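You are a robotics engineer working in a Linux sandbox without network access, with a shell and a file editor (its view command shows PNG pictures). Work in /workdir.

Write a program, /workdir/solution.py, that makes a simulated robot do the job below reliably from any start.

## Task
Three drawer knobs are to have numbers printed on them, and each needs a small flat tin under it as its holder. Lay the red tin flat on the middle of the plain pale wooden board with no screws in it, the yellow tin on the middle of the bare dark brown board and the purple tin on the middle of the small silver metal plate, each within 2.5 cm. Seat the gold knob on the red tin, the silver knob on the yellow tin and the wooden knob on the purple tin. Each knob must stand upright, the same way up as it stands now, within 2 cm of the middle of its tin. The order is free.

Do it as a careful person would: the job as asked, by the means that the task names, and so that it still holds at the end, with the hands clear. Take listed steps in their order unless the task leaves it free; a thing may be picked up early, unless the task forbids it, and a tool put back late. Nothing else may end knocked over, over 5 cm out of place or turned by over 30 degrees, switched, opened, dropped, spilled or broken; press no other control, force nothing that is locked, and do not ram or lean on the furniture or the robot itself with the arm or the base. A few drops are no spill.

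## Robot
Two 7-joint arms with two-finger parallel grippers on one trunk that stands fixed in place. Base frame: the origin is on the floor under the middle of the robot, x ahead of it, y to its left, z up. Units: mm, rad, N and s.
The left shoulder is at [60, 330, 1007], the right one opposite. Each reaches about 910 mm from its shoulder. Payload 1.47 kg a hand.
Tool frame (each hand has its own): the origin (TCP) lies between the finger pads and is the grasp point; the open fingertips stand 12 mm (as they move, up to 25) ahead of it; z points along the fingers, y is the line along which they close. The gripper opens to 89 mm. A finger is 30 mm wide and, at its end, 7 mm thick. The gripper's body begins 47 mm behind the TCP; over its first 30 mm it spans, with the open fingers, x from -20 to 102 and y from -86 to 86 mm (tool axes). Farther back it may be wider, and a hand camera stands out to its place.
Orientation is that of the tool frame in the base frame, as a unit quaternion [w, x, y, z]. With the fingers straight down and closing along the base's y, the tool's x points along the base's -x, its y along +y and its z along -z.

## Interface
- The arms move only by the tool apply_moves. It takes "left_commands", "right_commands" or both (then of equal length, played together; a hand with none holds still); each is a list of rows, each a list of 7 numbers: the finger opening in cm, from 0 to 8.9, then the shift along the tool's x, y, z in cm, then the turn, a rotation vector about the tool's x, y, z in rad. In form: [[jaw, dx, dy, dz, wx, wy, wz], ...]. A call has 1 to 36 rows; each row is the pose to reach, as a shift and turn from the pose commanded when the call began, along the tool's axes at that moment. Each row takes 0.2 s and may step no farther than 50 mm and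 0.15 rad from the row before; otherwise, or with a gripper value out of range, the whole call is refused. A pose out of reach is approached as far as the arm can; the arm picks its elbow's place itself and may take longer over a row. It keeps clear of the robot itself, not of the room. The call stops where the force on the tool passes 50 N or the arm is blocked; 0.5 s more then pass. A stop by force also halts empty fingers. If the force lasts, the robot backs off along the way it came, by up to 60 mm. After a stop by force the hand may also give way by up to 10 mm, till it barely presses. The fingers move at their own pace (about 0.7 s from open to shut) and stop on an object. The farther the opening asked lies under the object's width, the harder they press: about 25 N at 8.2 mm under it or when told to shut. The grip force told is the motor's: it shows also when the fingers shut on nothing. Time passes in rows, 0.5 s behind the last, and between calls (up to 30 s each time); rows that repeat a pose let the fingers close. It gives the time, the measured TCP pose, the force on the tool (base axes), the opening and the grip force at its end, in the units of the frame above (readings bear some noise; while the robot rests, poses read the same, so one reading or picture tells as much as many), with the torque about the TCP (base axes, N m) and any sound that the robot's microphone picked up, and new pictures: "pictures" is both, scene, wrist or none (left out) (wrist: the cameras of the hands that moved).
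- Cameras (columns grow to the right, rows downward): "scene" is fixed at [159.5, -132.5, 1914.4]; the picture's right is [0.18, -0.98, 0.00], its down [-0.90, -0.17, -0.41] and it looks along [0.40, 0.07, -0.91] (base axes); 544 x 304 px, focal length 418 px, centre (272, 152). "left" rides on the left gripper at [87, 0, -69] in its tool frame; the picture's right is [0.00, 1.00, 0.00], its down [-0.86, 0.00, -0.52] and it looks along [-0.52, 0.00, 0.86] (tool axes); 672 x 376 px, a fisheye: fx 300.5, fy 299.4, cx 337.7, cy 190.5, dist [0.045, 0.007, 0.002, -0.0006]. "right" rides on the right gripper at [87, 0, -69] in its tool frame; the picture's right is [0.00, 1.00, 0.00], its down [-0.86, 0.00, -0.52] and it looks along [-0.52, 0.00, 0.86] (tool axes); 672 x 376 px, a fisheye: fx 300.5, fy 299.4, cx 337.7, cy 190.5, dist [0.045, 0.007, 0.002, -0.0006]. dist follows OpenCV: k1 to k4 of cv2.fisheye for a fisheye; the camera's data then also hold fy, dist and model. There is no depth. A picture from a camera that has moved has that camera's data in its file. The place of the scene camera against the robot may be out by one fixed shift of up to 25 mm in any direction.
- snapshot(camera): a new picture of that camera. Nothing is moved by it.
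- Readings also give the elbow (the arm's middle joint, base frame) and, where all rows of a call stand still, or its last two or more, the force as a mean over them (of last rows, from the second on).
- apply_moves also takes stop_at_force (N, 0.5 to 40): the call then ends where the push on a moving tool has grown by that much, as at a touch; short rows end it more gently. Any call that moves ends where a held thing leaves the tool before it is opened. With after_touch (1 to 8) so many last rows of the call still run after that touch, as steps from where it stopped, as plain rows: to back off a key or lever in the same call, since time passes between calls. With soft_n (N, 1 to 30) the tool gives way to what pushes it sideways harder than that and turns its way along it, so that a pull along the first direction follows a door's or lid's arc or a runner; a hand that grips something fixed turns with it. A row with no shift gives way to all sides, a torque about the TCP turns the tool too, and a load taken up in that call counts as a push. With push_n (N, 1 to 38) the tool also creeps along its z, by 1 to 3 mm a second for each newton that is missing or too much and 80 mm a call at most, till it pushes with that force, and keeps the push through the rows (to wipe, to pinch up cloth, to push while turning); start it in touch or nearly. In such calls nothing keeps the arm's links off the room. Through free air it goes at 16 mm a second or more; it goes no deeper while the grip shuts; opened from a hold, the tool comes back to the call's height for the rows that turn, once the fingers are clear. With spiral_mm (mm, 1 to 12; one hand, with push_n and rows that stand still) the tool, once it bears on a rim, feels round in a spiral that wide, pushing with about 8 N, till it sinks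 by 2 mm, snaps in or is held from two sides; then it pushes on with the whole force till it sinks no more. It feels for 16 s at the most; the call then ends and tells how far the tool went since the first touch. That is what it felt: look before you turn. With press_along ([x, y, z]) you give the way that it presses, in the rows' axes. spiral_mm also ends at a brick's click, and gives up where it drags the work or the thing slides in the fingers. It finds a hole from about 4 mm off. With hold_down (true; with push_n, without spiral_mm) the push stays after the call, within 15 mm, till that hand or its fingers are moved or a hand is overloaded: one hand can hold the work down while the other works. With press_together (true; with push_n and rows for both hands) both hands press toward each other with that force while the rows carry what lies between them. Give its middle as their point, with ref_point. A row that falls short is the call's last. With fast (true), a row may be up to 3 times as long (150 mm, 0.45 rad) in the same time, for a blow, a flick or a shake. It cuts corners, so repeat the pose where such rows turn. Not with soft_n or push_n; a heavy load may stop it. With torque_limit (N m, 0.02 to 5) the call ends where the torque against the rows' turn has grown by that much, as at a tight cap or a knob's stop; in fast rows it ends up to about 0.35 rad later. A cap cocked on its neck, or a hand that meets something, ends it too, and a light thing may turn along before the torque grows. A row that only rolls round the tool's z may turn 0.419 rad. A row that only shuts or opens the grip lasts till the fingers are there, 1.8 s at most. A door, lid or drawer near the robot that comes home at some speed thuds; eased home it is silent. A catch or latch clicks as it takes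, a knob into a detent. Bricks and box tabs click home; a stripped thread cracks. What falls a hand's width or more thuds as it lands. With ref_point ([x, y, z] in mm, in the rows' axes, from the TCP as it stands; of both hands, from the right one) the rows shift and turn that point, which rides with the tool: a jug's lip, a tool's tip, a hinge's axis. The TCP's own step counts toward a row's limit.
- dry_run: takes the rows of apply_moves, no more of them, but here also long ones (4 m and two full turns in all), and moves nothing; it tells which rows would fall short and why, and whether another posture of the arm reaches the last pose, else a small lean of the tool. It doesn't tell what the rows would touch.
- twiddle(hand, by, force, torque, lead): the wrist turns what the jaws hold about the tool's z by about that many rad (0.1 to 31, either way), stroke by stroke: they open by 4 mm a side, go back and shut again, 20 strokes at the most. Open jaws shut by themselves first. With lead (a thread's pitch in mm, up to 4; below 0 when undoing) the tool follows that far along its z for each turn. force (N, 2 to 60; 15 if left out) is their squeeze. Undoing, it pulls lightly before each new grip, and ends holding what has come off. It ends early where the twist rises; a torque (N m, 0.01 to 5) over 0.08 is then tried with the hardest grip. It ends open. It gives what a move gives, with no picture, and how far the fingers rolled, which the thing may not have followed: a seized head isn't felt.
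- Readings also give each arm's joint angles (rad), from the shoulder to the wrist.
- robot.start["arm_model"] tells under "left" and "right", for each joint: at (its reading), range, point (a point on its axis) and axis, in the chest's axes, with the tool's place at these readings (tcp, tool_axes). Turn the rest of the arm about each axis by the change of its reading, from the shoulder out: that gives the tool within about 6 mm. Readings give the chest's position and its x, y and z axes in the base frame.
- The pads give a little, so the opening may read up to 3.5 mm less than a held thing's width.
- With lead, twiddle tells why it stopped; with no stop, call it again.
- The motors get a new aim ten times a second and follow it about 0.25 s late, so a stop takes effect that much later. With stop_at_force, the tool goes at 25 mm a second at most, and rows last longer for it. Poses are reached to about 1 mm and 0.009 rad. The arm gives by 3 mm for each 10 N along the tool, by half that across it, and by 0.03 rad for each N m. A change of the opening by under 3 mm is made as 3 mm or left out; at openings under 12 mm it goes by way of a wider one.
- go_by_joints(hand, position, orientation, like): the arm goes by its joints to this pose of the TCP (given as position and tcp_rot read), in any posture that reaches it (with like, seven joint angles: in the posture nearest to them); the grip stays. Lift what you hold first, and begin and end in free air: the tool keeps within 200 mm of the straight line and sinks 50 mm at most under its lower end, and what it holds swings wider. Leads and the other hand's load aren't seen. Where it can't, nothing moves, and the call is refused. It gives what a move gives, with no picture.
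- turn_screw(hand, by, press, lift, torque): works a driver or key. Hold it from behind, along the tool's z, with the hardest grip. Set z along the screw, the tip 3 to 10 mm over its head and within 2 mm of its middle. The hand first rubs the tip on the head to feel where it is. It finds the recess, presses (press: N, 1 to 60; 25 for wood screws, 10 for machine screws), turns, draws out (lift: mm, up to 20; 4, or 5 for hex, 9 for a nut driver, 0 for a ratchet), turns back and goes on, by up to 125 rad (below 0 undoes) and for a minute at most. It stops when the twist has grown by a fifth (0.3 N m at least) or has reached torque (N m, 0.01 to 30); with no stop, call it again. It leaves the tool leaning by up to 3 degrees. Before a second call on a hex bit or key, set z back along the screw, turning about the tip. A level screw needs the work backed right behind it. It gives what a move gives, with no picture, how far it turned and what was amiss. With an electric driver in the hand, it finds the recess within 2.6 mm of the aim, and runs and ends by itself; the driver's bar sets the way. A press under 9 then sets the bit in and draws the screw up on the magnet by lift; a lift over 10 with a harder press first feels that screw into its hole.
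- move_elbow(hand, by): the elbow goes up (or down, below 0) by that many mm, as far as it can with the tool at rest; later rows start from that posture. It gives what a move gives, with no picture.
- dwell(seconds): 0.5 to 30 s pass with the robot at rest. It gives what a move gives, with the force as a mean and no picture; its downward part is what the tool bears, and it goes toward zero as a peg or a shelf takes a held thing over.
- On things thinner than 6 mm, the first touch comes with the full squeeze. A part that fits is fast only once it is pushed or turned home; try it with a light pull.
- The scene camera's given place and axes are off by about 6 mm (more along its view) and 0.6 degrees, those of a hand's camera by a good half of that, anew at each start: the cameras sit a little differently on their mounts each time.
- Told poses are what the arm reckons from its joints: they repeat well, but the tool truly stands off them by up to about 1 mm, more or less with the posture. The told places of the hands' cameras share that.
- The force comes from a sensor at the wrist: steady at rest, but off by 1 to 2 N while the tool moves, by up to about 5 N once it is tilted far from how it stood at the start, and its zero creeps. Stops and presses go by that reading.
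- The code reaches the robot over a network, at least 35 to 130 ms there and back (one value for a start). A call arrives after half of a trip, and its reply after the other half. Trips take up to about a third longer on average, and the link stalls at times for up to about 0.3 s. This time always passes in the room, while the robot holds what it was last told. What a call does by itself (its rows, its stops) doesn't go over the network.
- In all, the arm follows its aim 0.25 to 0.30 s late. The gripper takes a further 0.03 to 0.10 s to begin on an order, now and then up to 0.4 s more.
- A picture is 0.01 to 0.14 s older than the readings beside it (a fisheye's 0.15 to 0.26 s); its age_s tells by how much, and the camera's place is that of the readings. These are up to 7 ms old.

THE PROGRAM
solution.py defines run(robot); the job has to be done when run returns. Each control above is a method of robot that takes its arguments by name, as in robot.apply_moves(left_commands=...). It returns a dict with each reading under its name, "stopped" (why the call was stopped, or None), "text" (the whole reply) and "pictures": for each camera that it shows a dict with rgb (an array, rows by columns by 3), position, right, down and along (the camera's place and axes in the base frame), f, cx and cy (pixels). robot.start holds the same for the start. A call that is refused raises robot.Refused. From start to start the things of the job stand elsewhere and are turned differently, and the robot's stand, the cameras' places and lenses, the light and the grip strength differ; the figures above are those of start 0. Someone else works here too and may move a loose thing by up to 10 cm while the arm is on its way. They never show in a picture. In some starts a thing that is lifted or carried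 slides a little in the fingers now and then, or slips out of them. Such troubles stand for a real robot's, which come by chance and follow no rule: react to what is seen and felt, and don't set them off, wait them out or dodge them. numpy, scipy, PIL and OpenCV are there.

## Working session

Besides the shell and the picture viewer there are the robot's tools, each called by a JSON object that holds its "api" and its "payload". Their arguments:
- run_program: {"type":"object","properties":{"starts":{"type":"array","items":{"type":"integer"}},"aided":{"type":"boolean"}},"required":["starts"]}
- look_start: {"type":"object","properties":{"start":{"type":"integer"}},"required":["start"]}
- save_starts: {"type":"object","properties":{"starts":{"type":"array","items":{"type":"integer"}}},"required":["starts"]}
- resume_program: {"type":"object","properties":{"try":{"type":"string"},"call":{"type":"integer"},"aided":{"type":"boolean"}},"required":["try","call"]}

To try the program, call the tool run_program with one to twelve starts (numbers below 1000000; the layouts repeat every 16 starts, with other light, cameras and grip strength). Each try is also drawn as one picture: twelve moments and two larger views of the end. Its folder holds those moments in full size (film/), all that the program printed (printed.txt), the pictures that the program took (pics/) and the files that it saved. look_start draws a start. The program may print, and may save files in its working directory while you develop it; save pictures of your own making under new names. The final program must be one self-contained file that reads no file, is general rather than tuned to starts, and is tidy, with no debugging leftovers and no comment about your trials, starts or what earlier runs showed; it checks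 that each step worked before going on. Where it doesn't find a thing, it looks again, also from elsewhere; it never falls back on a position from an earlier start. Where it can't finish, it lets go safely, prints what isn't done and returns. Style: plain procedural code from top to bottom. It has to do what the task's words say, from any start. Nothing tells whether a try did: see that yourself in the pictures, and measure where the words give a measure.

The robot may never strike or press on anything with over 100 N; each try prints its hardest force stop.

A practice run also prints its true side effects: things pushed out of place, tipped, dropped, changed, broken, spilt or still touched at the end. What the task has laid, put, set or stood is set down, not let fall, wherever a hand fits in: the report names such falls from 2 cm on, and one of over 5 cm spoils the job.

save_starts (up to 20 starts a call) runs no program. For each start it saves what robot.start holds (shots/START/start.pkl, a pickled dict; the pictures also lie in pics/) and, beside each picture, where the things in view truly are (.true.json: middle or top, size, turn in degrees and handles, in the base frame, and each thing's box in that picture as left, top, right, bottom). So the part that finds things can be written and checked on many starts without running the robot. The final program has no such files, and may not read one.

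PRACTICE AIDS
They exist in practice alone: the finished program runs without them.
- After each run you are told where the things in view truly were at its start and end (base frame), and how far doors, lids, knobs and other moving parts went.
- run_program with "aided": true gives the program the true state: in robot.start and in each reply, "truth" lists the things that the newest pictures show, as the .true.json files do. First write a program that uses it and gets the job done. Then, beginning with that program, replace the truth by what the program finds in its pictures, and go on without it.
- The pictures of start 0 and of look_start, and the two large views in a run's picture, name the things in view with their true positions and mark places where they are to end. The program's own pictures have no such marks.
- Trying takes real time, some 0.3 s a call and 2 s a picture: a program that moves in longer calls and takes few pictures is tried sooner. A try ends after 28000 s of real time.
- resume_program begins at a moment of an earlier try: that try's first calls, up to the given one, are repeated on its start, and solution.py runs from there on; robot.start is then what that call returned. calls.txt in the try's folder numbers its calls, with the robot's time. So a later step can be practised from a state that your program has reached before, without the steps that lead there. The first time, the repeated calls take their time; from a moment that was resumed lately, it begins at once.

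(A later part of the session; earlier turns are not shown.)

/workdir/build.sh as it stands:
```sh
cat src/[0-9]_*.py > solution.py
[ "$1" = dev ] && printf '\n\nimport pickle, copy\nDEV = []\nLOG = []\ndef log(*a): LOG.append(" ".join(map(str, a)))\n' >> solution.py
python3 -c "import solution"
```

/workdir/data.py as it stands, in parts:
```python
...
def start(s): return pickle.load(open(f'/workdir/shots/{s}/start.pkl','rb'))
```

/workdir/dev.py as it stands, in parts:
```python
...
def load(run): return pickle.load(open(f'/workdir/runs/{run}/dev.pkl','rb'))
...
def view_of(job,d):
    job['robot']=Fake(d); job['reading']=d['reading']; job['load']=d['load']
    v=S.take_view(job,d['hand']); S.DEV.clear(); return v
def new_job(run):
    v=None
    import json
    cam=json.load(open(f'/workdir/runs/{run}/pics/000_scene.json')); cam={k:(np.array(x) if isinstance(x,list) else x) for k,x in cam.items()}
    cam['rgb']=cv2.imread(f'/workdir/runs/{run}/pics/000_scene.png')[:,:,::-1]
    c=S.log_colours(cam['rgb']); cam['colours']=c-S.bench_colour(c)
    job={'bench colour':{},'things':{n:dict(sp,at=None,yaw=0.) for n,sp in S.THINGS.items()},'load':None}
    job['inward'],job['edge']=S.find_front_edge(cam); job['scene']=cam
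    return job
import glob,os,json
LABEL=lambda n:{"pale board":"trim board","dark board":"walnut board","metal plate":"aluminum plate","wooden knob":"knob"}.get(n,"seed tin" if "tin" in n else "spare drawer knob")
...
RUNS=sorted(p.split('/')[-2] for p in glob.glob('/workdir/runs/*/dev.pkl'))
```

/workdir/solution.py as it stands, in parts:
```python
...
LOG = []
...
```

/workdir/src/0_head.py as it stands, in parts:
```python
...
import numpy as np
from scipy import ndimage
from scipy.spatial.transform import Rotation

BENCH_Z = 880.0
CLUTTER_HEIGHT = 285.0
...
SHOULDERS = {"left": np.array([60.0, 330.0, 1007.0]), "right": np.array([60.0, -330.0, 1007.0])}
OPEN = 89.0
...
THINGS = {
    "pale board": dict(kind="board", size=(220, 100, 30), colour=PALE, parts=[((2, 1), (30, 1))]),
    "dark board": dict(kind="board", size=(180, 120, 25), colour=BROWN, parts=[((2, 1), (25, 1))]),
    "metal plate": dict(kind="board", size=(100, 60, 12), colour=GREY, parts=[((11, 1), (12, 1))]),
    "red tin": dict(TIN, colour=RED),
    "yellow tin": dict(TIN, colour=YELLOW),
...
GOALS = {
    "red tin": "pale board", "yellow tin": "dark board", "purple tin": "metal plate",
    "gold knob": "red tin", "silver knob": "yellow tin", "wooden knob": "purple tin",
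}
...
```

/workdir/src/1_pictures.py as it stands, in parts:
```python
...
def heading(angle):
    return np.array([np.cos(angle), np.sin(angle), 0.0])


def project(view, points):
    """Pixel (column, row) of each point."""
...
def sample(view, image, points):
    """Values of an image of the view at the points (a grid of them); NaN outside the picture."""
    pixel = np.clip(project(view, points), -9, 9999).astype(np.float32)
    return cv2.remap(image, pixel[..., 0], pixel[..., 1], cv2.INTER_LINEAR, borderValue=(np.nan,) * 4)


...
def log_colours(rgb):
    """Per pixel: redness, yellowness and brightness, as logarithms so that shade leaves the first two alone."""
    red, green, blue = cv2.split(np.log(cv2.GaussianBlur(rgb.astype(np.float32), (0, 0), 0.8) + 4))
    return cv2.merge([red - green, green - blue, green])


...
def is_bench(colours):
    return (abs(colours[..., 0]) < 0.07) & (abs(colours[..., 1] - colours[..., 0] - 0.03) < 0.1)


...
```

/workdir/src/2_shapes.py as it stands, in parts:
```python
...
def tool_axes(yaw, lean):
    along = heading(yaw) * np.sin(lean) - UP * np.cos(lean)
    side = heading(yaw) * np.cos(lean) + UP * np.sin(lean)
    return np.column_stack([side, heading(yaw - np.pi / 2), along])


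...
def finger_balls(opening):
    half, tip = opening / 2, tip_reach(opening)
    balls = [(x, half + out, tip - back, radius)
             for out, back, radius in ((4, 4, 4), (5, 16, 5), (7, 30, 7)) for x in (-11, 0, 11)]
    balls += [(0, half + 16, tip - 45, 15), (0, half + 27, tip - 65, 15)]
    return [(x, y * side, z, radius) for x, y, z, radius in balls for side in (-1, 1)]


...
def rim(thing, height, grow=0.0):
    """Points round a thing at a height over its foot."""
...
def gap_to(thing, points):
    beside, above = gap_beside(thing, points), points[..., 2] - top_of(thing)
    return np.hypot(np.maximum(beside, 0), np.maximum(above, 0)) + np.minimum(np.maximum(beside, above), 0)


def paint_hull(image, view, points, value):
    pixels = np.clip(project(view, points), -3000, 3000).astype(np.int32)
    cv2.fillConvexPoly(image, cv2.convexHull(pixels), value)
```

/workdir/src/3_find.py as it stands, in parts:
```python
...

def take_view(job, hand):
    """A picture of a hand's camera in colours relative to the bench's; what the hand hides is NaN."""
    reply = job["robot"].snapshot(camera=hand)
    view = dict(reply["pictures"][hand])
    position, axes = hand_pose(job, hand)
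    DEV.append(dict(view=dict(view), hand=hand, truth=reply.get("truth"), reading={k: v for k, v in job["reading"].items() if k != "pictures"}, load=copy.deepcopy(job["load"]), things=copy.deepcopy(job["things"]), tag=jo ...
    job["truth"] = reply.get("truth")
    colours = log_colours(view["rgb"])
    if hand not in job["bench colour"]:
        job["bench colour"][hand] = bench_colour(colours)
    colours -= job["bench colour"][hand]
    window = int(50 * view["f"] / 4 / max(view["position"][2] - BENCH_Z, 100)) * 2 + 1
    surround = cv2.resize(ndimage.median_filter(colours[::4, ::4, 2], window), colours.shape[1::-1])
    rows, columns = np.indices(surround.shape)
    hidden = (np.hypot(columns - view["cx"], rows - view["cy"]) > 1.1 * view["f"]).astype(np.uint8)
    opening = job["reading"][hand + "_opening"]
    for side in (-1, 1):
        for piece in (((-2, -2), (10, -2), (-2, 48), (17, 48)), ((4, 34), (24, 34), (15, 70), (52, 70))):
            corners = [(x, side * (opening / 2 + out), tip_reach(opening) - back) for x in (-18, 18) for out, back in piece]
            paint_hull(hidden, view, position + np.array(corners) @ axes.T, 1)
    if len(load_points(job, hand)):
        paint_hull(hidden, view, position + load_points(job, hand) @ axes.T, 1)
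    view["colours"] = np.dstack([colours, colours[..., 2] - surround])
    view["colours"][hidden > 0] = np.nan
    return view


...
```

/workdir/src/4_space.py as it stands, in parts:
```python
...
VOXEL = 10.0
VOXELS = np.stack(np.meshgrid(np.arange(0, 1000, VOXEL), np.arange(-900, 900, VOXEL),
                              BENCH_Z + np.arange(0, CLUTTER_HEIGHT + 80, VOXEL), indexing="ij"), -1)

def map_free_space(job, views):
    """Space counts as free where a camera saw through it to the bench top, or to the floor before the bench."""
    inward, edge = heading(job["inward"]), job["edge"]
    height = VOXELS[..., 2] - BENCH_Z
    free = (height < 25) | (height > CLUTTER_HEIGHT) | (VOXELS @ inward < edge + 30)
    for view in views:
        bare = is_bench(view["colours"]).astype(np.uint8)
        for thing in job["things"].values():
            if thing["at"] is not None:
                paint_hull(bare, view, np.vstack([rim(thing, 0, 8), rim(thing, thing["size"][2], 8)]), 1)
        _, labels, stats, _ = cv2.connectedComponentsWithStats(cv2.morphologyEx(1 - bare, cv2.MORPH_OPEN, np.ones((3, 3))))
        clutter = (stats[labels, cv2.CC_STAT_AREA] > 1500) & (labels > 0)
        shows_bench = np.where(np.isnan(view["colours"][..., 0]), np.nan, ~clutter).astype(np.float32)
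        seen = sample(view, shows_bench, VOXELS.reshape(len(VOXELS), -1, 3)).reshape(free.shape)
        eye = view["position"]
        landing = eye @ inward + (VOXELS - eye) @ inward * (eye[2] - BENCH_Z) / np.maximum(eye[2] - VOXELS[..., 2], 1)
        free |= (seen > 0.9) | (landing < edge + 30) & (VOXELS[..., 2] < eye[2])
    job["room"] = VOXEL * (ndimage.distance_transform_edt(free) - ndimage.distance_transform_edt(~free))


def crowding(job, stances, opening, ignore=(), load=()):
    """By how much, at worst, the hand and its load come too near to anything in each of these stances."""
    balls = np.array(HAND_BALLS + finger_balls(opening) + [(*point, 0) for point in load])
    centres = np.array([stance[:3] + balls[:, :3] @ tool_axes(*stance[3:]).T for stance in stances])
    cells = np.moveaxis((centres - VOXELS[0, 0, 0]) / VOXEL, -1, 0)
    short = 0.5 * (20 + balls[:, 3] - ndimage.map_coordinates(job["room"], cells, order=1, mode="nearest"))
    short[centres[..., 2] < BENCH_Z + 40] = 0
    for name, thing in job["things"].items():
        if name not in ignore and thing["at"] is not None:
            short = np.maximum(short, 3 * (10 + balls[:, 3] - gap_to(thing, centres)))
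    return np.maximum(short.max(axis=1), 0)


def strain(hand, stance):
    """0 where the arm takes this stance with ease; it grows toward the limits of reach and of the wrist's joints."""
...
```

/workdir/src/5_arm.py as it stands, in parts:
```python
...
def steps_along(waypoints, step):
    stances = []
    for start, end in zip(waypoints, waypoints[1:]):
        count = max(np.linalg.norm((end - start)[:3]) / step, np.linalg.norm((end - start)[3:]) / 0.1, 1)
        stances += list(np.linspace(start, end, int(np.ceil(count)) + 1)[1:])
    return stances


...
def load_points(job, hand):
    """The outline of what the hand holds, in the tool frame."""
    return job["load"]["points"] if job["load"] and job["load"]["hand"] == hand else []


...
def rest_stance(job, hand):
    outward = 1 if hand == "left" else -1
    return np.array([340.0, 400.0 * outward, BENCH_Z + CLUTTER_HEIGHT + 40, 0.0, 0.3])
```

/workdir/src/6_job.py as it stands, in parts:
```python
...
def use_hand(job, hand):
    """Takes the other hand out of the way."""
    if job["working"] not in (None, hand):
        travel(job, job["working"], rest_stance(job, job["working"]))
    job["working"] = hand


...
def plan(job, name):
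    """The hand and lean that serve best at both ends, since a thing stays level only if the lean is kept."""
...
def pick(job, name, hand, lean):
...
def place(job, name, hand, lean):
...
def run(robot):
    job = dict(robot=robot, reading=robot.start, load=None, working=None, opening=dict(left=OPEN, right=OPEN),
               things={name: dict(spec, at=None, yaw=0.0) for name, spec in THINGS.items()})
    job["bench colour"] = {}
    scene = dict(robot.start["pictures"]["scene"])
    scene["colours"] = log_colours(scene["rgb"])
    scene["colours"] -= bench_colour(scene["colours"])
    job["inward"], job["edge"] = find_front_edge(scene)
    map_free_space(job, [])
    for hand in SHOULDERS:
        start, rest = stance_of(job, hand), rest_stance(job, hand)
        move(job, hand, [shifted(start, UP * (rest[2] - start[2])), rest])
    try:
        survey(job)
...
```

View /workdir/v/t.png

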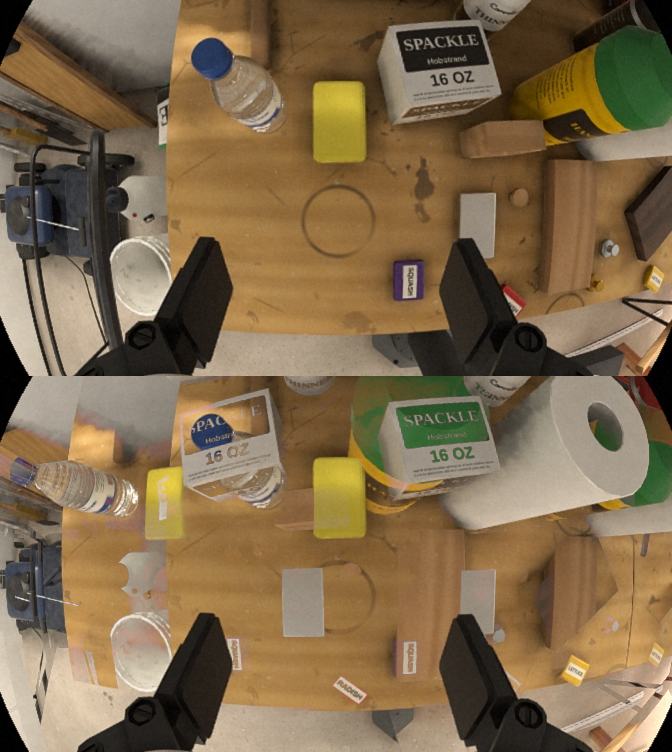

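```bash
cd /workdir && python3 - <<'E'
import re
p='src/0_head.py'; s=open(p).read()
s=s.replace("from scipy import ndimage\n","from scipy import ndimage\nfrom scipy.optimize import least_squares\n")
s+='''# The ends of the open fingers along the right, down and viewing axes of their hand's camera.
FINGER_ENDS = np.array([[-48.8, 25.6, 105.0], [49.2, 25.6, 105.0]])
'''
open(p,'w').write(s)
p='src/3_find.py'; s=open(p).read()
s=s.replace('''def take_view(job, hand):''','''def mounting_error(view, brightest):
    """How far a hand's camera sits from its told place, by where the open fingers stay dark in all its pictures."""
    camera = dict(view, position=np.zeros(3), **dict(zip(("right", "down", "along"), np.eye(3))))
    dark = cv2.morphologyEx((brightest < 75).astype(np.uint8), cv2.MORPH_OPEN, np.ones((3, 3)))
    seen = []
    for corner in project(camera, FINGER_ENDS).astype(int) - (45, 58):
        pixels = np.argwhere(dark[corner[1]:corner[1] + 90, corner[0]:corner[0] + 90])[:, ::-1]
        if len(pixels) == 0:
            return np.zeros(3)
        seen.append(corner + pixels[pixels[:, 1] < pixels[0, 1] + 25].mean(axis=0))
    fit = least_squares(lambda shift: (project(camera, FINGER_ENDS - shift) - seen).ravel(), np.zeros(3))
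    if abs(fit.fun).max() > 3 or np.linalg.norm(fit.x) > 11:
        return np.zeros(3)
    return fit.x @ np.array([view["right"], view["down"], view["along"]])


def take_view(job, hand):''')
s=s.replace('''    colours = log_colours(view["rgb"])
''','''    opening = job["reading"][hand + "_opening"]
    if opening > OPEN - 1:
        job["brightest"][hand] = np.maximum(job["brightest"][hand], view["rgb"].max(axis=2))
    view["position"] = view["position"] + mounting_error(view, job["brightest"][hand])
    colours = log_colours(view["rgb"])
''')
s=s.replace('''    opening = job["reading"][hand + "_opening"]
    for side in''','''    for side in''')
open(p,'w').write(s)
p='src/6_job.py'; s=open(p).read()
s=s.replace('''    job["bench colour"] = {}
''','''    job["bench colour"] = {}
    job["brightest"] = {hand: robot.start["pictures"][hand]["rgb"].max(axis=2) for hand in SHOULDERS}
''')
open(p,'w').write(s)
p='dev.py'; s=open(p).read()
s=s.replace("job['scene']=cam\n","job['scene']=cam\n    job['brightest']={h:cv2.imread(f'/workdir/runs/{run}/pics/000_{h}.png').max(2) for h in ('left','right')}\n")
open(p,'w').write(s)
E
sh build.sh dev && cat > /tmp/t2.py <<'E'
import sys; sys.path.insert(0,'/workdir')
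from dev import *
np.set_printoptions(precision=1,suppress=True,linewidth=200)
for run in RUNS:
    D=load(run); job=new_job(run); o=[]
    for d in D[:4]+D[-3::2]:
        v=view_of(job,d); o.append(d['hand'][0]+str((v['position']-d['view']['position'])@np.array([v['right'],v['down'],v['along']]).T))
    print(run,*o)
m=[]
for f in glob.glob('shots/*/pics/*t.png'):
    im=cv2.imread(f).max(2); m.append(np.percentile(np.r_[im[265:285,205:215].ravel(),im[265:285,462:472].ravel()],90))
print(np.percentile(m,[0,50,90,100]))
E
python3 /tmp/t2.py; python3 test_find.py | tail -7
```

```text
007_start9 l[ 2.6  2.5 -1.9] l[ 2.6  2.5 -2. ] r[0.1 2.2 1.4] r[0.1 2.2 1.4] l[ 2.7  2.5 -2.1] r[0.  2.2 1.3]
008_start0 l[ 0.1  2.8 -0.3] l[ 0.1  2.8 -0.3] r[ 2.4 -2.5  1.8] r[ 2.4 -2.5  1.7] l[ 0.1  2.8 -0.3] r[ 2.4 -2.5  1.7]
008_start11 l[0.8 1.9 2.7] l[0.7 1.7 2.7] l[0.7 1.7 2.7] l[0.7 1.7 2.7] l[0.7 1.7 2.6] l[0.7 1.7 2.6]
008_start2 l[ 1.2  2.3 -1.2] l[ 1.2  2.3 -1.2] r[0. 0. 0.] r[4.  2.9 0.7] l[ 1.1  2.3 -1.3] r[4.1 2.8 0.6]
008_start21 l[0.  3.3 7.2] l[0.  3.3 7.3] r[0. 0. 0.] r[-2.8 -3.8 -2.9] l[0.  3.3 7.3] r[-2.9 -3.8 -3.1]
008_start23 l[ 0.9 -1.1 -6.1] l[ 0.9 -1.1 -6.1] r[ 2.5 -2.3 -2.2] r[ 2.4 -2.4 -2.1] l[ 1.  -1.1 -6. ] r[ 2.4 -2.5 -2.3]
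008_start30 l[ 2.4 -1.4  7.3] l[ 2.4 -1.4  7.3] r[0. 0. 0.] r[ 0.8 -3.9 -1.8] l[ 2.4 -1.4  7.3] r[ 0.8 -3.9 -1.8]
008_start6 l[-0.4  1.3 -1.4] l[-0.4  1.3 -1.4] r[-0.7 -1.   5.5] r[-0.9 -2.1  5.1] l[-0.4  1.3 -1.4] r[-1.  -2.2  4.8]
008_start8 l[ 0.8 -1.6 -5. ] l[ 0.3 -1.8 -6.3] r[-2.2  2.9  8.1] r[-2.1  2.7  8.2] l[ 0.3 -1.8 -6.3] r[-2.1  2.7  8.1]
[32.  45.  55.7 90. ]
survey time 2.932809591293335
first pale board e6.5/12.4 y1 q0.53; dark board e2.1/6.6 y1 q0.60; metal plate e2.1/3.4 y1 q0.77; red tin e2.2/5.4 y3 q0.39; yellow tin e1.9/4.5 y2 q0.56; purple tin e1.8/3.6 y3 q0.48; gold knob e2.0/4.6 y0 q0.60; silver knob e2.0/4.4 y0 q0.64; wooden knob e2.1/3.7 y0 q0.42
pick red tin e1.4/2.0 y1 q0.57; yellow tin e1.0/1.5 y2 q0.71; purple tin e1.4/2.7 y2 q0.64; gold knob e1.1/2.2 y0 q0.82; silver knob e0.8/2.0 y0 q0.77; wooden knob e1.4/3.0 y0 q0.48
grip red tin e1.1/2.8 y2 q0.48; yellow tin e1.5/6.8 y2 q0.58; purple tin e2.9/4.6 y2 q0.50; gold knob e1.3/2.8 y0 q0.69; silver knob e0.9/2.0 y0 q0.67; wooden knob e3.3/140.0 y0 q0.21
place pale board e4.0/13.6 y1 q0.51; dark board e3.2/4.5 y1 q0.59; metal plate e1.6/2.3 y1 q0.81; red tin e1.4/2.2 y1 q0.78; yellow tin e1.4/2.9 y2 q0.80; purple tin e1.0/1.5 y2 q0.66
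check red tin e1.0/2.2 y2 q0.72; yellow tin e1.0/1.8 y2 q0.73; purple tin e1.0/2.2 y2 q0.57; gold knob e1.3/1.8 y0 q0.62; silver knob e1.2/2.1 y0 q0.49; wooden knob e1.4/3.3 y0 q0.55
last pale board e3.6/6.9 y1 q0.50; dark board e2.9/6.8 y1 q0.58; metal plate e2.3/4.0 y1 q0.76; red tin e2.6/4.8 y2 q0.64; yellow tin e2.1/4.5 y2 q0.63; purple tin e1.1/2.2 y3 q0.45; gold knob e2.1/4.3 y0 q0.59; silver knob e2.3/4.9 y0 q0.49; wooden knob e1.9/5.5 y0 q0.36
```

```bash
cd /workdir && python3 - <<'E'
import json,glob,numpy as np
T={}
for f in glob.glob('shots/4/pics/*.true.json'):
    d=json.load(open(f)); d=d if isinstance(d,list) else d.get('things',d)
    for t in d: T[(t['name'],tuple(t['centre']))]=t
import dev
for x in dev.load('008_start6')[:4]:
    for t in x['truth']: T[(t['name'],tuple(t['centre']))]=t
for k,t in T.items():
    if any(w in t['name'] for w in ('tin','board','knob','plate')): continue
    print(t['name'],t['centre'],t.get('size'),t.get('yaw'))
E
python3 - <<'E'
import sys; sys.path.insert(0,'/workdir')
from dev import *
D=load('008_start6')
cv2.imwrite('/workdir/v/t.png',np.vstack([D[2]['view']['rgb'],D[3]['view']['rgb']])[:,:,::-1])
E
```

```text
lawn mower safety bail [590.0, 821.0, 968.0] None None
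lid [820.0, 480.0, 1090.0] [32.0, 32.0, 13.0] -90.0
cordless drill chuck [768.0, -196.0, 1107.0] None None
water bottle [820.0, 480.0, 986.0] [64.0, 64.0, 213.0] -90.0
yellow sponge [800.0, 375.0, 900.0] None None
spackle box [860.0, 250.0, 935.0] [120.0, 100.0, 110.0] -80.0
wood block [775.0, 150.0, 925.0] [90.0, 40.0, 90.0] -85.0
wipes tub cap [830.0, 50.0, 1103.0] [112.0, 112.0, 65.0] -80.0
thinner bottle cap [975.0, 155.0, 1064.0] [31.0, 32.0, 19.0] -90.0
wipes tub [830.0, 50.0, 975.0] [108.0, 108.0, 190.0] -80.0
paper towel roll [810.0, -85.0, 1015.0] [112.0, 112.0, 270.0] 0.0
cordless drill direction switch [886.0, -239.0, 1141.0] None None
cordless drill [858.0, -229.0, 1040.0] [68.0, 145.0, 194.0] -110.0
graphite spray can cap [970.0, -90.0, 1058.0] [63.0, 63.0, 45.0] -80.0
cordless drill trigger [843.0, -224.0, 1056.0] None None
battery pack [830.0, -400.0, 911.0] [76.0, 116.0, 62.0] 8.0
battery pack [860.0, -230.0, 911.0] [76.0, 116.0, 62.0] -110.0
```

View /workdir/v/t.png

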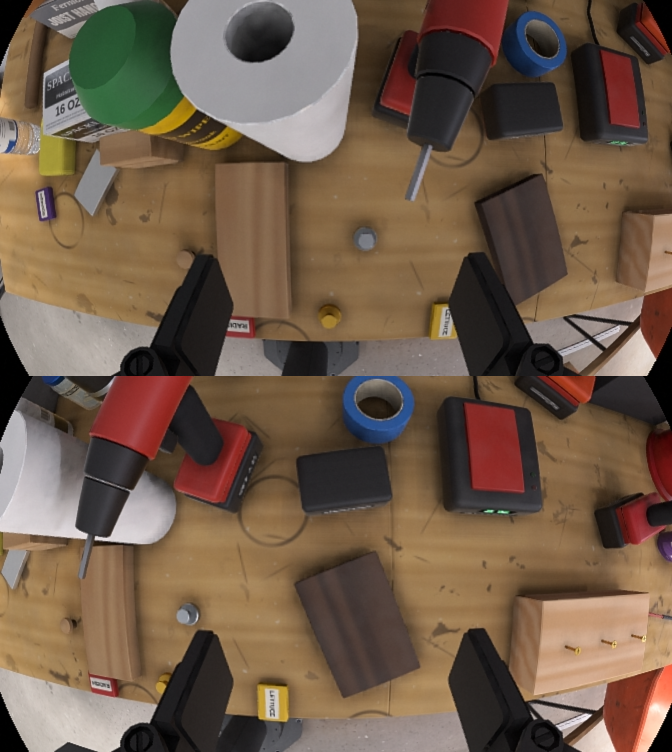

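```bash
cd /workdir && python3 - <<'E'
p='src/3_find.py'; s=open(p).read()
s=s.replace('''    rows, columns = np.indices(surround.shape)
    hidden = (np.hypot(columns - view["cx"], rows - view["cy"]) > 1.1 * view["f"]).astype(np.uint8)
''','''    hidden = np.zeros(surround.shape, np.uint8)
''')
s=s.replace('''    view["colours"][hidden > 0] = np.nan
''','''    view["hidden"] = hidden > 0
    rows, columns = np.indices(hidden.shape)
    view["colours"][view["hidden"] | (np.hypot(columns - view["cx"], rows - view["cy"]) > 1.1 * view["f"])] = np.nan
''')
open(p,'w').write(s)
p='src/4_space.py'; s=open(p).read()
s=s.replace('''        bare = is_bench(view["colours"]).astype(np.uint8)''','''        bare = (is_bench(view["colours"]) | view["hidden"]).astype(np.uint8)''')
s=s.replace('''np.where(np.isnan(view["colours"][..., 0]), np.nan, ~clutter)''','''np.where(np.isnan(view["colours"][..., 0]) & ~view["hidden"], np.nan, ~clutter)''')
open(p,'w').write(s)
E
sh build.sh dev; cat > simplan.py <<'E'
from dev import *
import copy
np.set_printoptions(precision=1,suppress=True,linewidth=200)
def clutter(run):
    D=load(run); T={t['name']:t for d in D[:4] for t in d['truth']}
    a,b=np.array(T['wipes tub']['centre'][:2]),np.array(T['paper towel roll']['centre'][:2])
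    ang=np.arctan2(*(a-b)[::-1])-np.arctan2(135,20); R=np.array([[np.cos(ang),-np.sin(ang)],[np.sin(ang),np.cos(ang)]])
    def dist(P):
        q=np.concatenate([(P[...,:2]-b)@R+[810,-85],P[...,2:]-880],-1); o={}
        def comb(e,u): return np.hypot(np.maximum(e,0),np.maximum(u,0))+np.minimum(np.maximum(e,u),0)
        def cyl(x,y,r,h): return comb(np.hypot(q[...,0]-x,q[...,1]-y)-r,q[...,2]-h)
        def box(x,y,l,w,h,yaw): return S.gap_to(dict(kind='b',at=np.array([x,y,0.]),size=(l,w,h),yaw=np.radians(yaw)),q)
        def cap(p0,p1,r):
            p0,p1=np.array(p0,float),np.array(p1,float); t=np.clip((q-p0)@(p1-p0)/((p1-p0)@(p1-p0)),0,1); return np.linalg.norm(q-p0-t[...,None]*(p1-p0),axis=-1)-r
        o=dict(roll=cyl(810,-85,56,270),wipes=cyl(830,50,56,255),block=box(775,150,90,40,90,-85),spackle=box(860,250,120,100,110,-80),bottle=cyl(820,480,32,215),
          sponge=box(800,375,110,70,40,0),bit=cap((713,-172,227),(760,-192,227),4),chuck=cap((765,-195,227),(800,-208,227),23),drill=cap((810,-211,227),(920,-250,227),34),
          batt=box(860,-230,76,116,62,-110),batt2=box(830,-400,76,116,62,8),charger=box(840,-560,150,120,70,0),screws=box(600,-720,90,200,120,0))
        return o
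    return dist
def simulate(run,verbose=False):
    D=load(run); job=new_job(run); V=[view_of(job,d) for d in D[:4]]; job['load']=None
    job['things']={n:dict(S.THINGS[n],at=t['at'],yaw=t['yaw']) for n,t in D[4]['things'].items()}
    S.map_free_space(job,V); dist=clutter(run)
    job.update(opening=dict(left=89.,right=89.),working=None,reading={h+'_opening':89. for h in S.SHOULDERS})
    st={h:S.rest_stance(job,h) for h in S.SHOULDERS}; worst={}
    def move(job,hand,wps,opening=None,step=30,**k):
        if opening is not None: job['opening'][hand]=job['reading'][hand+'_opening']=opening
        ss=S.steps_along([st[hand],*wps],6); st[hand]=wps[-1]
        balls=np.array(S.HAND_BALLS+S.finger_balls(job['reading'][hand+'_opening'])+[(*p,0) for p in S.load_points(job,hand)])
        C=np.array([s[:3]+balls[:,:3]@S.tool_axes(*s[3:]).T for s in ss])
        o={k:(v-balls[:,3]).min() for k,v in dist(C).items()}
        for n,t in job['things'].items():
            if n!=job['cur'] and not (n in (S.GOALS.get(job['cur']),S.GOALS.get(S.GOALS.get(job['cur'])))): o[n]=(S.gap_to(t,C)-balls[:,3]).min()+5
        k=min(o,key=o.get); key=(job['cur'],job['phase']); sr=max(S.strain(hand,s) for s in ss)
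        if key not in worst or o[k]<worst[key][0]: worst[key]=(o[k],k)
        if sr>40: worst[(job['cur'],job['phase']+' STRAIN')]=(-sr,'')
        if job['load']: job['hmax']=max(job.get('hmax',0),C[:,len(balls)-len(S.load_points(job,hand)):,2].min(1).max()-880)
        return True
    def set_fingers(job,hand,o):
        job['opening'][hand]=o; job['reading'][hand+'_opening']=o+12 if o<job['reading'][hand+'_opening'] else o; job['reading'][hand+'_gripper_force']=job['reading'][hand+'_wrist_force']=0; return job['reading'][hand+'_opening']
    saved={k:getattr(S,k) for k in('move','set_fingers','stance_of','hand_pose','locate','take_view')}
    S.move=move; S.set_fingers=set_fingers; S.stance_of=lambda j,h:st[h]; S.hand_pose=lambda j,h:(st[h][:3],S.tool_axes(*st[h][3:])); S.locate=lambda *a,**k:True; S.take_view=lambda *a:None
    S.LOG.clear(); hs=[]
    for name in S.GOALS:
        job['cur']=name; job['phase']='pick'; job['hmax']=0
        hand,lean=S.plan(job,name); S.use_hand(job,hand); S.pick(job,name,hand,lean); job['phase']='place'; S.place(job,name,hand,lean); hs.append(int(job['hmax']))
    for k,v in saved.items(): setattr(S,k,v)
    print(run,'carry',hs,'|',' ; '.join('%s %s %.0f %s'%(*k,*v) for k,v in worst.items() if v[0]<14))
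    if verbose: print('\n'.join(S.LOG))
    return job
if __name__=='__main__':
    for run in RUNS:
        if len(sys.argv)<2 or any(run.startswith(a) for a in sys.argv[1:]): simulate(run,len(sys.argv)==2 and 'start' in sys.argv[1])
E
time python3 simplan.py
```

```text
007_start9 carry [60, 55, 42, 74, 69, 56] | silver knob pick 4 bit
008_start0 carry [60, 55, 42, 74, 69, 56] | 
008_start11 carry [60, 55, 42, 74, 69, 56] | purple tin pick 6 spackle
008_start2 carry [60, 55, 42, 74, 69, 56] | 
008_start21 carry [60, 55, 42, 74, 69, 56] | purple tin pick 12 block ; purple tin place 14 block ; wooden knob pick -1 bit
008_start23 carry [60, 55, 42, 74, 69, 56] | gold knob pick 11 bit ; gold knob place 5 bit
008_start30 carry [60, 55, 42, 74, 69, 56] | 
008_start6 carry [60, 55, 42, 74, 69, 56] | purple tin place -1 block ; silver knob pick 4 bit
008_start8 carry [60, 55, 42, 74, 69, 56] | silver knob pick 2 bit
real	0m22.125s
user	0m21.863s
sys	0m0.520s
```

```bash
cd /workdir && python3 - <<'E'
p='src/4_space.py'; s=open(p).read()
s=s.replace('''        shows_bench = np.where(np.isnan(view["colours"][..., 0]) & ~view["hidden"], np.nan, ~clutter).astype(np.float32)
        seen = sample(view, shows_bench, VOXELS.reshape(len(VOXELS), -1, 3)).reshape(free.shape)
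        eye = view["position"]
''','''        leeway = cv2.distanceTransform((~clutter).astype(np.uint8), cv2.DIST_L2, 5) / view["f"]
        eye = view["position"]
        leeway = sample(view, leeway, VOXELS.reshape(len(VOXELS), -1, 3)).reshape(free.shape) * np.linalg.norm(VOXELS - eye, axis=-1)
''')
s=s.replace("free |= (seen > 0.9) |","free |= (leeway > 0.7 * VOXEL) |")
s=s.replace("short = 0.5 * (20 + balls","short = 0.5 * (14 + balls")
open(p,'w').write(s)
E
sh build.sh dev; python3 simplan.py; cat > slices.py <<'E'
from simplan import *
run=sys.argv[1]; job=simulate(run,True); dist=clutter(run); ims=[]
for h in (4,6,9,13,18,23):
    r=job['room'][35:95,30:150,h]; t=np.min(list(dist(S.VOXELS[35:95,30:150,h]).values()),0)
    im=np.full(r.shape+(3,),255,np.uint8); im[r<0]=(120,120,120); im[(t<5)&(r<0)]=(0,150,0); im[(t<5)&(r>0)]=(0,0,255)
    im=cv2.resize(im[::-1,::-1],None,fx=4,fy=4,interpolation=0); cv2.putText(im,str(h*10),(5,230),0,.6,(0,0,0),2); ims.append(im)
cv2.imwrite('v/t.png',np.vstack([np.hstack(ims[i:i+2]) for i in (0,2,4)]))
E
python3 slices.py 008_start6
```

```text
007_start9 carry [60, 55, 42, 74, 69, 56] | silver knob pick 4 bit
008_start0 carry [60, 55, 42, 74, 69, 56] | 
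008_start11 carry [60, 55, 42, 74, 69, 56] | purple tin pick 9 spackle ; purple tin place 12 block
008_start2 carry [60, 55, 42, 74, 69, 56] | 
008_start21 carry [60, 55, 42, 74, 69, 56] | wooden knob pick -1 bit
008_start23 carry [60, 55, 42, 74, 69, 56] | gold knob pick 11 bit
008_start30 carry [60, 55, 42, 74, 69, 56] | 
008_start6 carry [60, 55, 42, 74, 69, 56] | purple tin place 9 sponge ; silver knob pick 11 bit
008_start8 carry [60, 55, 42, 74, 69, 56] | silver knob pick 3 bit
008_start6 carry [60, 55, 42, 74, 69, 56] | purple tin place 9 sponge ; silver knob pick 11 bit
plan red tin left [0.3 7.4 0. ]
   grip red tin [-0. 15.] 62 0 0
   set red tin [-30.  15.] [ 0.  0. -5.] 0
plan yellow tin right [0.1 4.9 0. ]
   grip yellow tin [-3.  8.] 46 0 0
   set yellow tin [-9.  8.] [ 0.  0. -5.] 0
plan purple tin left [ 0.4 12.1 16.6]
   grip purple tin [10. 22.] 46 0 0
   set purple tin [56. 22.] [ 0.  0. -5.] 0
plan gold knob left [0.3 2.1 0. ]
   grip gold knob [-44.  15.] 21.0 0 0
   set gold knob [-30.  15.] [ 0.  0. -5.] 0
plan silver knob right [0.3 2.1 0. ]
   grip silver knob [16. 15.] 21.0 0 0
   set silver knob [-9. 15.] [ 0.  0. -5.] 0
plan wooden knob left [ 0.5  4.  15. ]
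   grip wooden knob [-53.  30.] 29.5 0 0
   set wooden knob [56. 30.] [ 0.  0. -5.] 0
```

View /workdir/v/t.png

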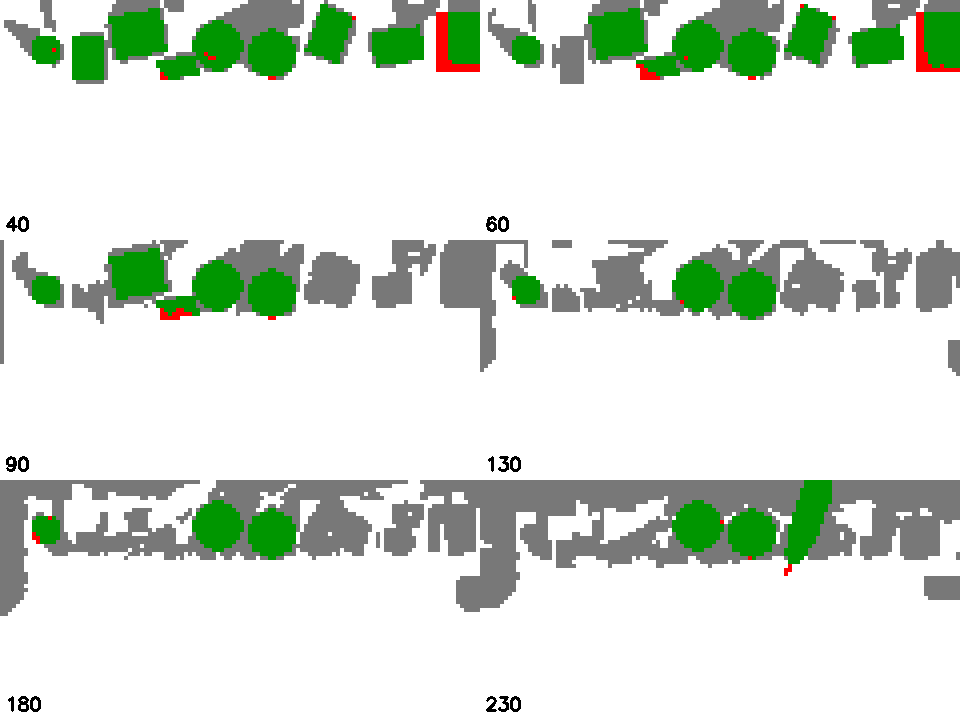

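```bash
cd /workdir && cat > /tmp/t3.py <<'E'
import sys; sys.path.insert(0,'/workdir')
from dev import *
rows=[]
for run in ('008_start6','008_start21','008_start8','008_start11'):
    D=load(run); job=new_job(run); r=[]
    for d in D[:3]:
        v=view_of(job,d); im=v['rgb'].copy(); m=~S.is_bench(v['colours'])&~v['hidden']
        im[m]=(im[m]*.5+np.array([0,0,127])).astype(np.uint8); r.append(im[:260,110:560])
    rows.append(np.hstack(r))
cv2.imwrite('v/t.png',np.vstack(rows)[:,:,::-1])
E
python3 /tmp/t3.py
```

```text
(no output)
```

View /workdir/v/t.png

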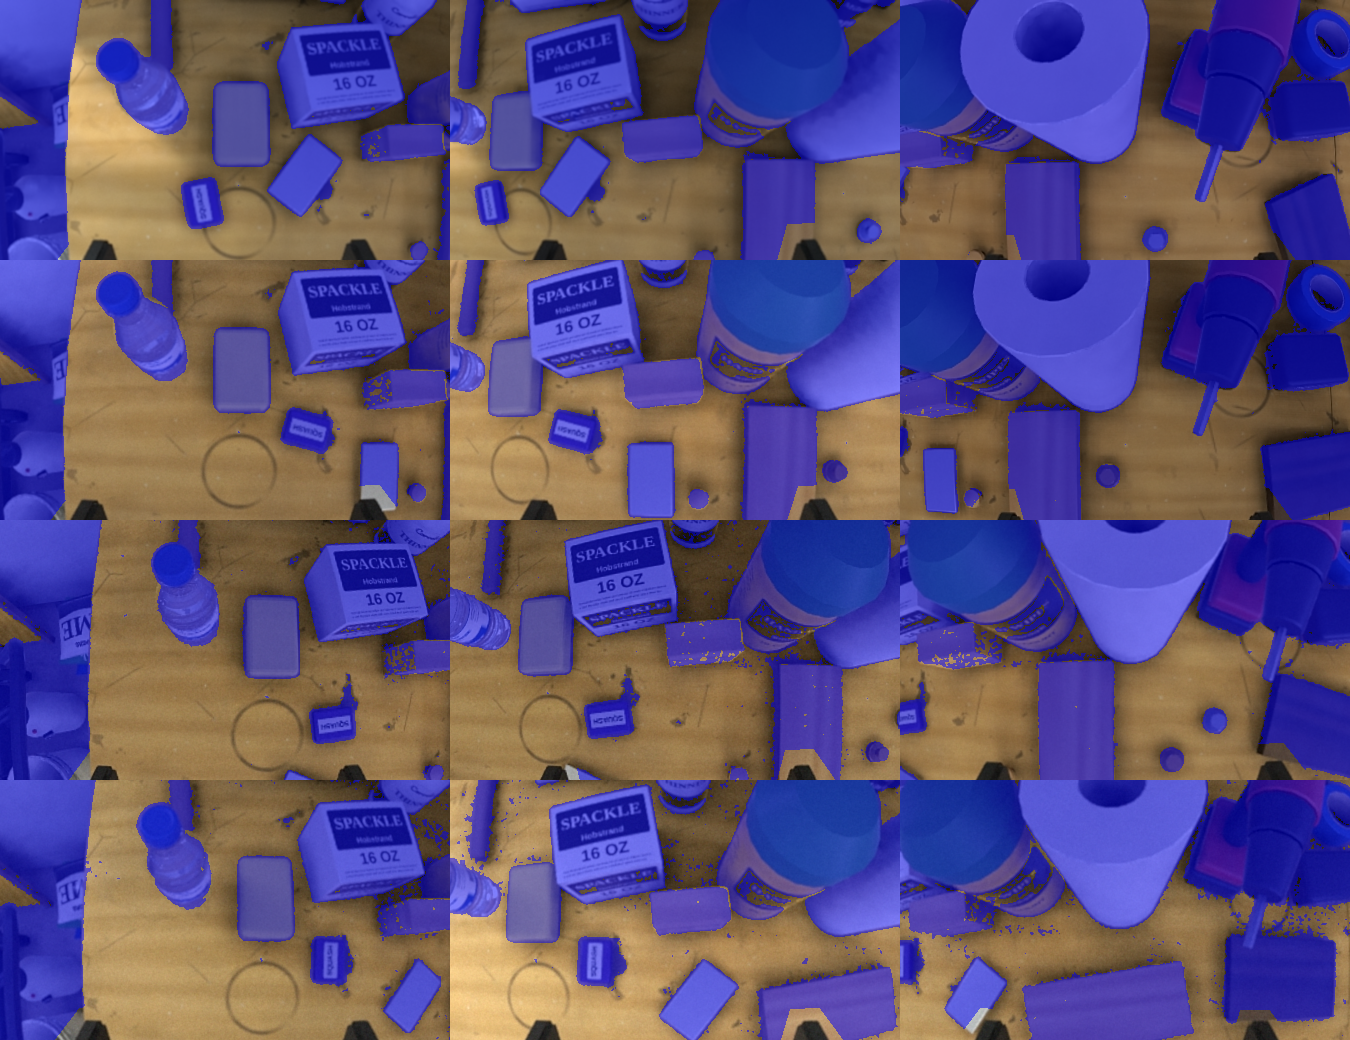

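```bash
cd /workdir && python3 - <<'E'
p='src/4_space.py'; s=open(p).read()
a=s.index("def map_free_space"); b=s.index("def crowding")
s=s[:a]+'''def leeway(view, mask):
    """For each voxel, by how much the line of sight through it misses the mask's large patches; NaN out of view."""
    blind = np.isnan(view["colours"][..., 0]) & ~view["hidden"]
    _, labels, stats, _ = cv2.connectedComponentsWithStats(
        cv2.morphologyEx((mask & ~blind).astype(np.uint8), cv2.MORPH_OPEN, np.ones((3, 3))))
    apart = (stats[labels, cv2.CC_STAT_AREA] < 1500) | (labels == 0)
    angles = cv2.distanceTransform(apart.astype(np.uint8), cv2.DIST_L2, 5) / view["f"]
    angles[blind] = np.nan
    angles = sample(view, angles, VOXELS.reshape(len(VOXELS), -1, 3)).reshape(VOXELS.shape[:3])
    return angles * np.linalg.norm(VOXELS - view["position"], axis=-1)


def map_free_space(job, views):
    """Space is free where a camera saw through it to the bare bench, or where none of them saw clutter."""
    inward, edge = heading(job["inward"]), job["edge"]
    height = VOXELS[..., 2] - BENCH_Z
    free = (height < 25) | (height > CLUTTER_HEIGHT) | (VOXELS @ inward < edge + 30)
    least = np.full(free.shape, np.nan)
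    for view in views:
        eye, known = view["position"], view["hidden"].astype(np.uint8)
        for thing in job["things"].values():
            if thing["at"] is not None:
                paint_hull(known, view, np.vstack([rim(thing, 0, 8), rim(thing, thing["size"][2], 8)]), 1)
        landing = eye @ inward + (VOXELS - eye) @ inward * (eye[2] - BENCH_Z) / np.maximum(eye[2] - VOXELS[..., 2], 1)
        free |= (landing < edge + 30) & (VOXELS[..., 2] < eye[2])
        free |= leeway(view, ~is_bench(view["colours"])) > 0.7 * VOXEL
        least = np.fmin(least, leeway(view, ~is_bench(view["colours"]) & (known == 0)))
    free |= least > 0.7 * VOXEL
    job["room"] = VOXEL * (ndimage.distance_transform_edt(free) - ndimage.distance_transform_edt(~free))


'''+s[b:]
open(p,'w').write(s)
E
sh build.sh dev; python3 simplan.py; python3 slices.py 008_start6 >/dev/null
```

```text
007_start9 carry [65, 55, 42, 74, 69, 56] | silver knob pick -3 bit ; silver knob place -13 bit
008_start0 carry [60, 55, 42, 74, 69, 56] | 
008_start11 carry [60, 55, 42, 74, 69, 56] | purple tin pick -6 bit
008_start2 carry [60, 55, 42, 74, 69, 56] | 
008_start21 carry [60, 55, 42, 74, 69, 56] | purple tin pick 12 block ; purple tin place 14 block
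008_start23 carry [60, 55, 42, 74, 100, 56] | silver knob place 7 bit
008_start30 carry [60, 55, 42, 74, 69, 56] | 
008_start6 carry [60, 55, 42, 74, 69, 56] | purple tin place 13 block
008_start8 carry [60, 55, 42, 74, 69, 56] | 
```

View /workdir/v/t.png

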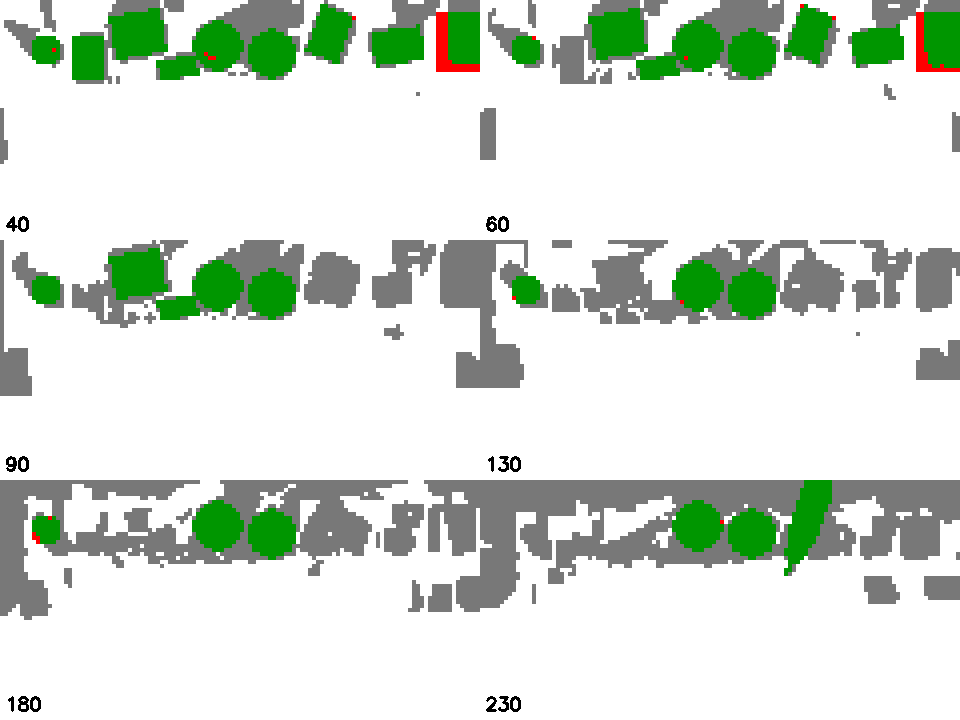

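```bash
cd /workdir; grep -h " set " runs/008_start{0,6,8,21,23}/log.txt | cut -c4-90; sed -n 20,32p runs/008_start0/calls.txt | cut -c1-260
```

```text
set red tin [-101.   15.] [-0.6 -0.3  0.6] [-0.4, 0.1, 0.4]
set yellow tin [-25.  22.] [-0.1 -0.5  6.9] [-0.5, 0.3, 0.8]
set purple tin [-6. 22.] [ 0.7  0.4 -0.3] [-0.1, -0.1, 0.6]
set gold knob [-56.  30.] [-0.4  0.4  0.8] [-1.2, 0.4, 0.4]
set silver knob [-39.  22.] [ 0.  -0.4 -0.1] [0.0, 0.1, 0.2]
set wooden knob [-6. 15.] [-0.2 -0.2  0.2] [-0.1, 0.1, 0.4]
set red tin [14. 22.] [ 0.7 -0.2  0.7] [0.2, 0.1, 0.5]
set yellow tin [-9. 22.] [-0.3 -0.3 -0.1] [0.2, 0.4, 0.2]
set purple tin [71. 22.] [0.8 0.1 0.3] [0.8, -0.1, 0.3]
set gold knob [-15.  15.] [ 0.   0.  -0.1] [0.4, 0.0, 0.0]
set silver knob [-9. 22.] [-0.4 -0.4  0.1] [-0.6, 0.3, 0.9]
set wooden knob [71. 30.] [ 0.  -0.2  0.5] [0.5, -0.4, 1.3]
set red tin [38. 22.] [0.6 0.1 0.2] [0.3, -0.2, 1.1]
set yellow tin [-23.  30.] [0.1 0.  0.2] [0.7, 0.2, 0.7]
set purple tin [-67.  30.] [-0.1 -0.   0.8] [0.0, 0.5, 0.1]
set gold knob [53. 22.] [-0.4  0.1 -0.4] [0.1, 0.1, 0.6]
set silver knob [-23.  30.] [-0.1 -0.  -0.5] [0.3, 0.1, 0.8]
set wooden knob [-52.  15.] [0.5 0.5 0.8] [-0.1, 0.0, 0.5]
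set red tin [46. 30.] [-0.3  0.1 -0.2] [0.0, 0.6, 0.4]
set yellow tin [-40.  15.] [ 0.1  0.6 -0. ] [0.0, 0.3, 0.8]
set purple tin [13. 30.] [ 0.1 -0.5 -0.6] [0.3, -0.1, 0.2]
set gold knob [136.   8.] [-0.1  0.3  0.2] [0.1, 0.1, 0.6]
set silver knob [-40.  22.] [-0.  -0.   0.3] [-0.1, 0.3, 0.5]
set wooden knob [44.  8.] [0.2 0.1 0.9] [0.1, -0.1, 0.4]
set red tin [76. 30.] [-0.1  0.3 -0.3] [0.6, 0.1, 0.4]
set yellow tin [-98.  22.] [ 0.2 -0.4  1. ] [0.4, -0.3, 0.9]
set purple tin [28. 15.] [ 0.7 -0.3  0.5] [0.0, 0.3, 0.5]
set gold knob [91. 30.] [-0.1 -0.   0. ] [0.2, -0.5, 0.5]
set silver knob [-98.  30.] [ 0.2  0.5 12.6] [0.3, 0.1, 0.4]
set wooden knob [13. 22.] [0.5 0.  0.3] [0.1, 0.6, 1.2]
20 44.8 s apply_moves
21 46.3 s apply_moves
22 51.1 s apply_moves
23 51.3 s snapshot
24 53.5 s apply_moves
25 56.7 s apply_moves
26 58.2 s apply_moves
27 60.0 s apply_moves
28 61.5 s apply_moves
29 61.6 s snapshot
30 66.7 s apply_moves
31 70.5 s apply_moves
32 70.7 s snapshot
```

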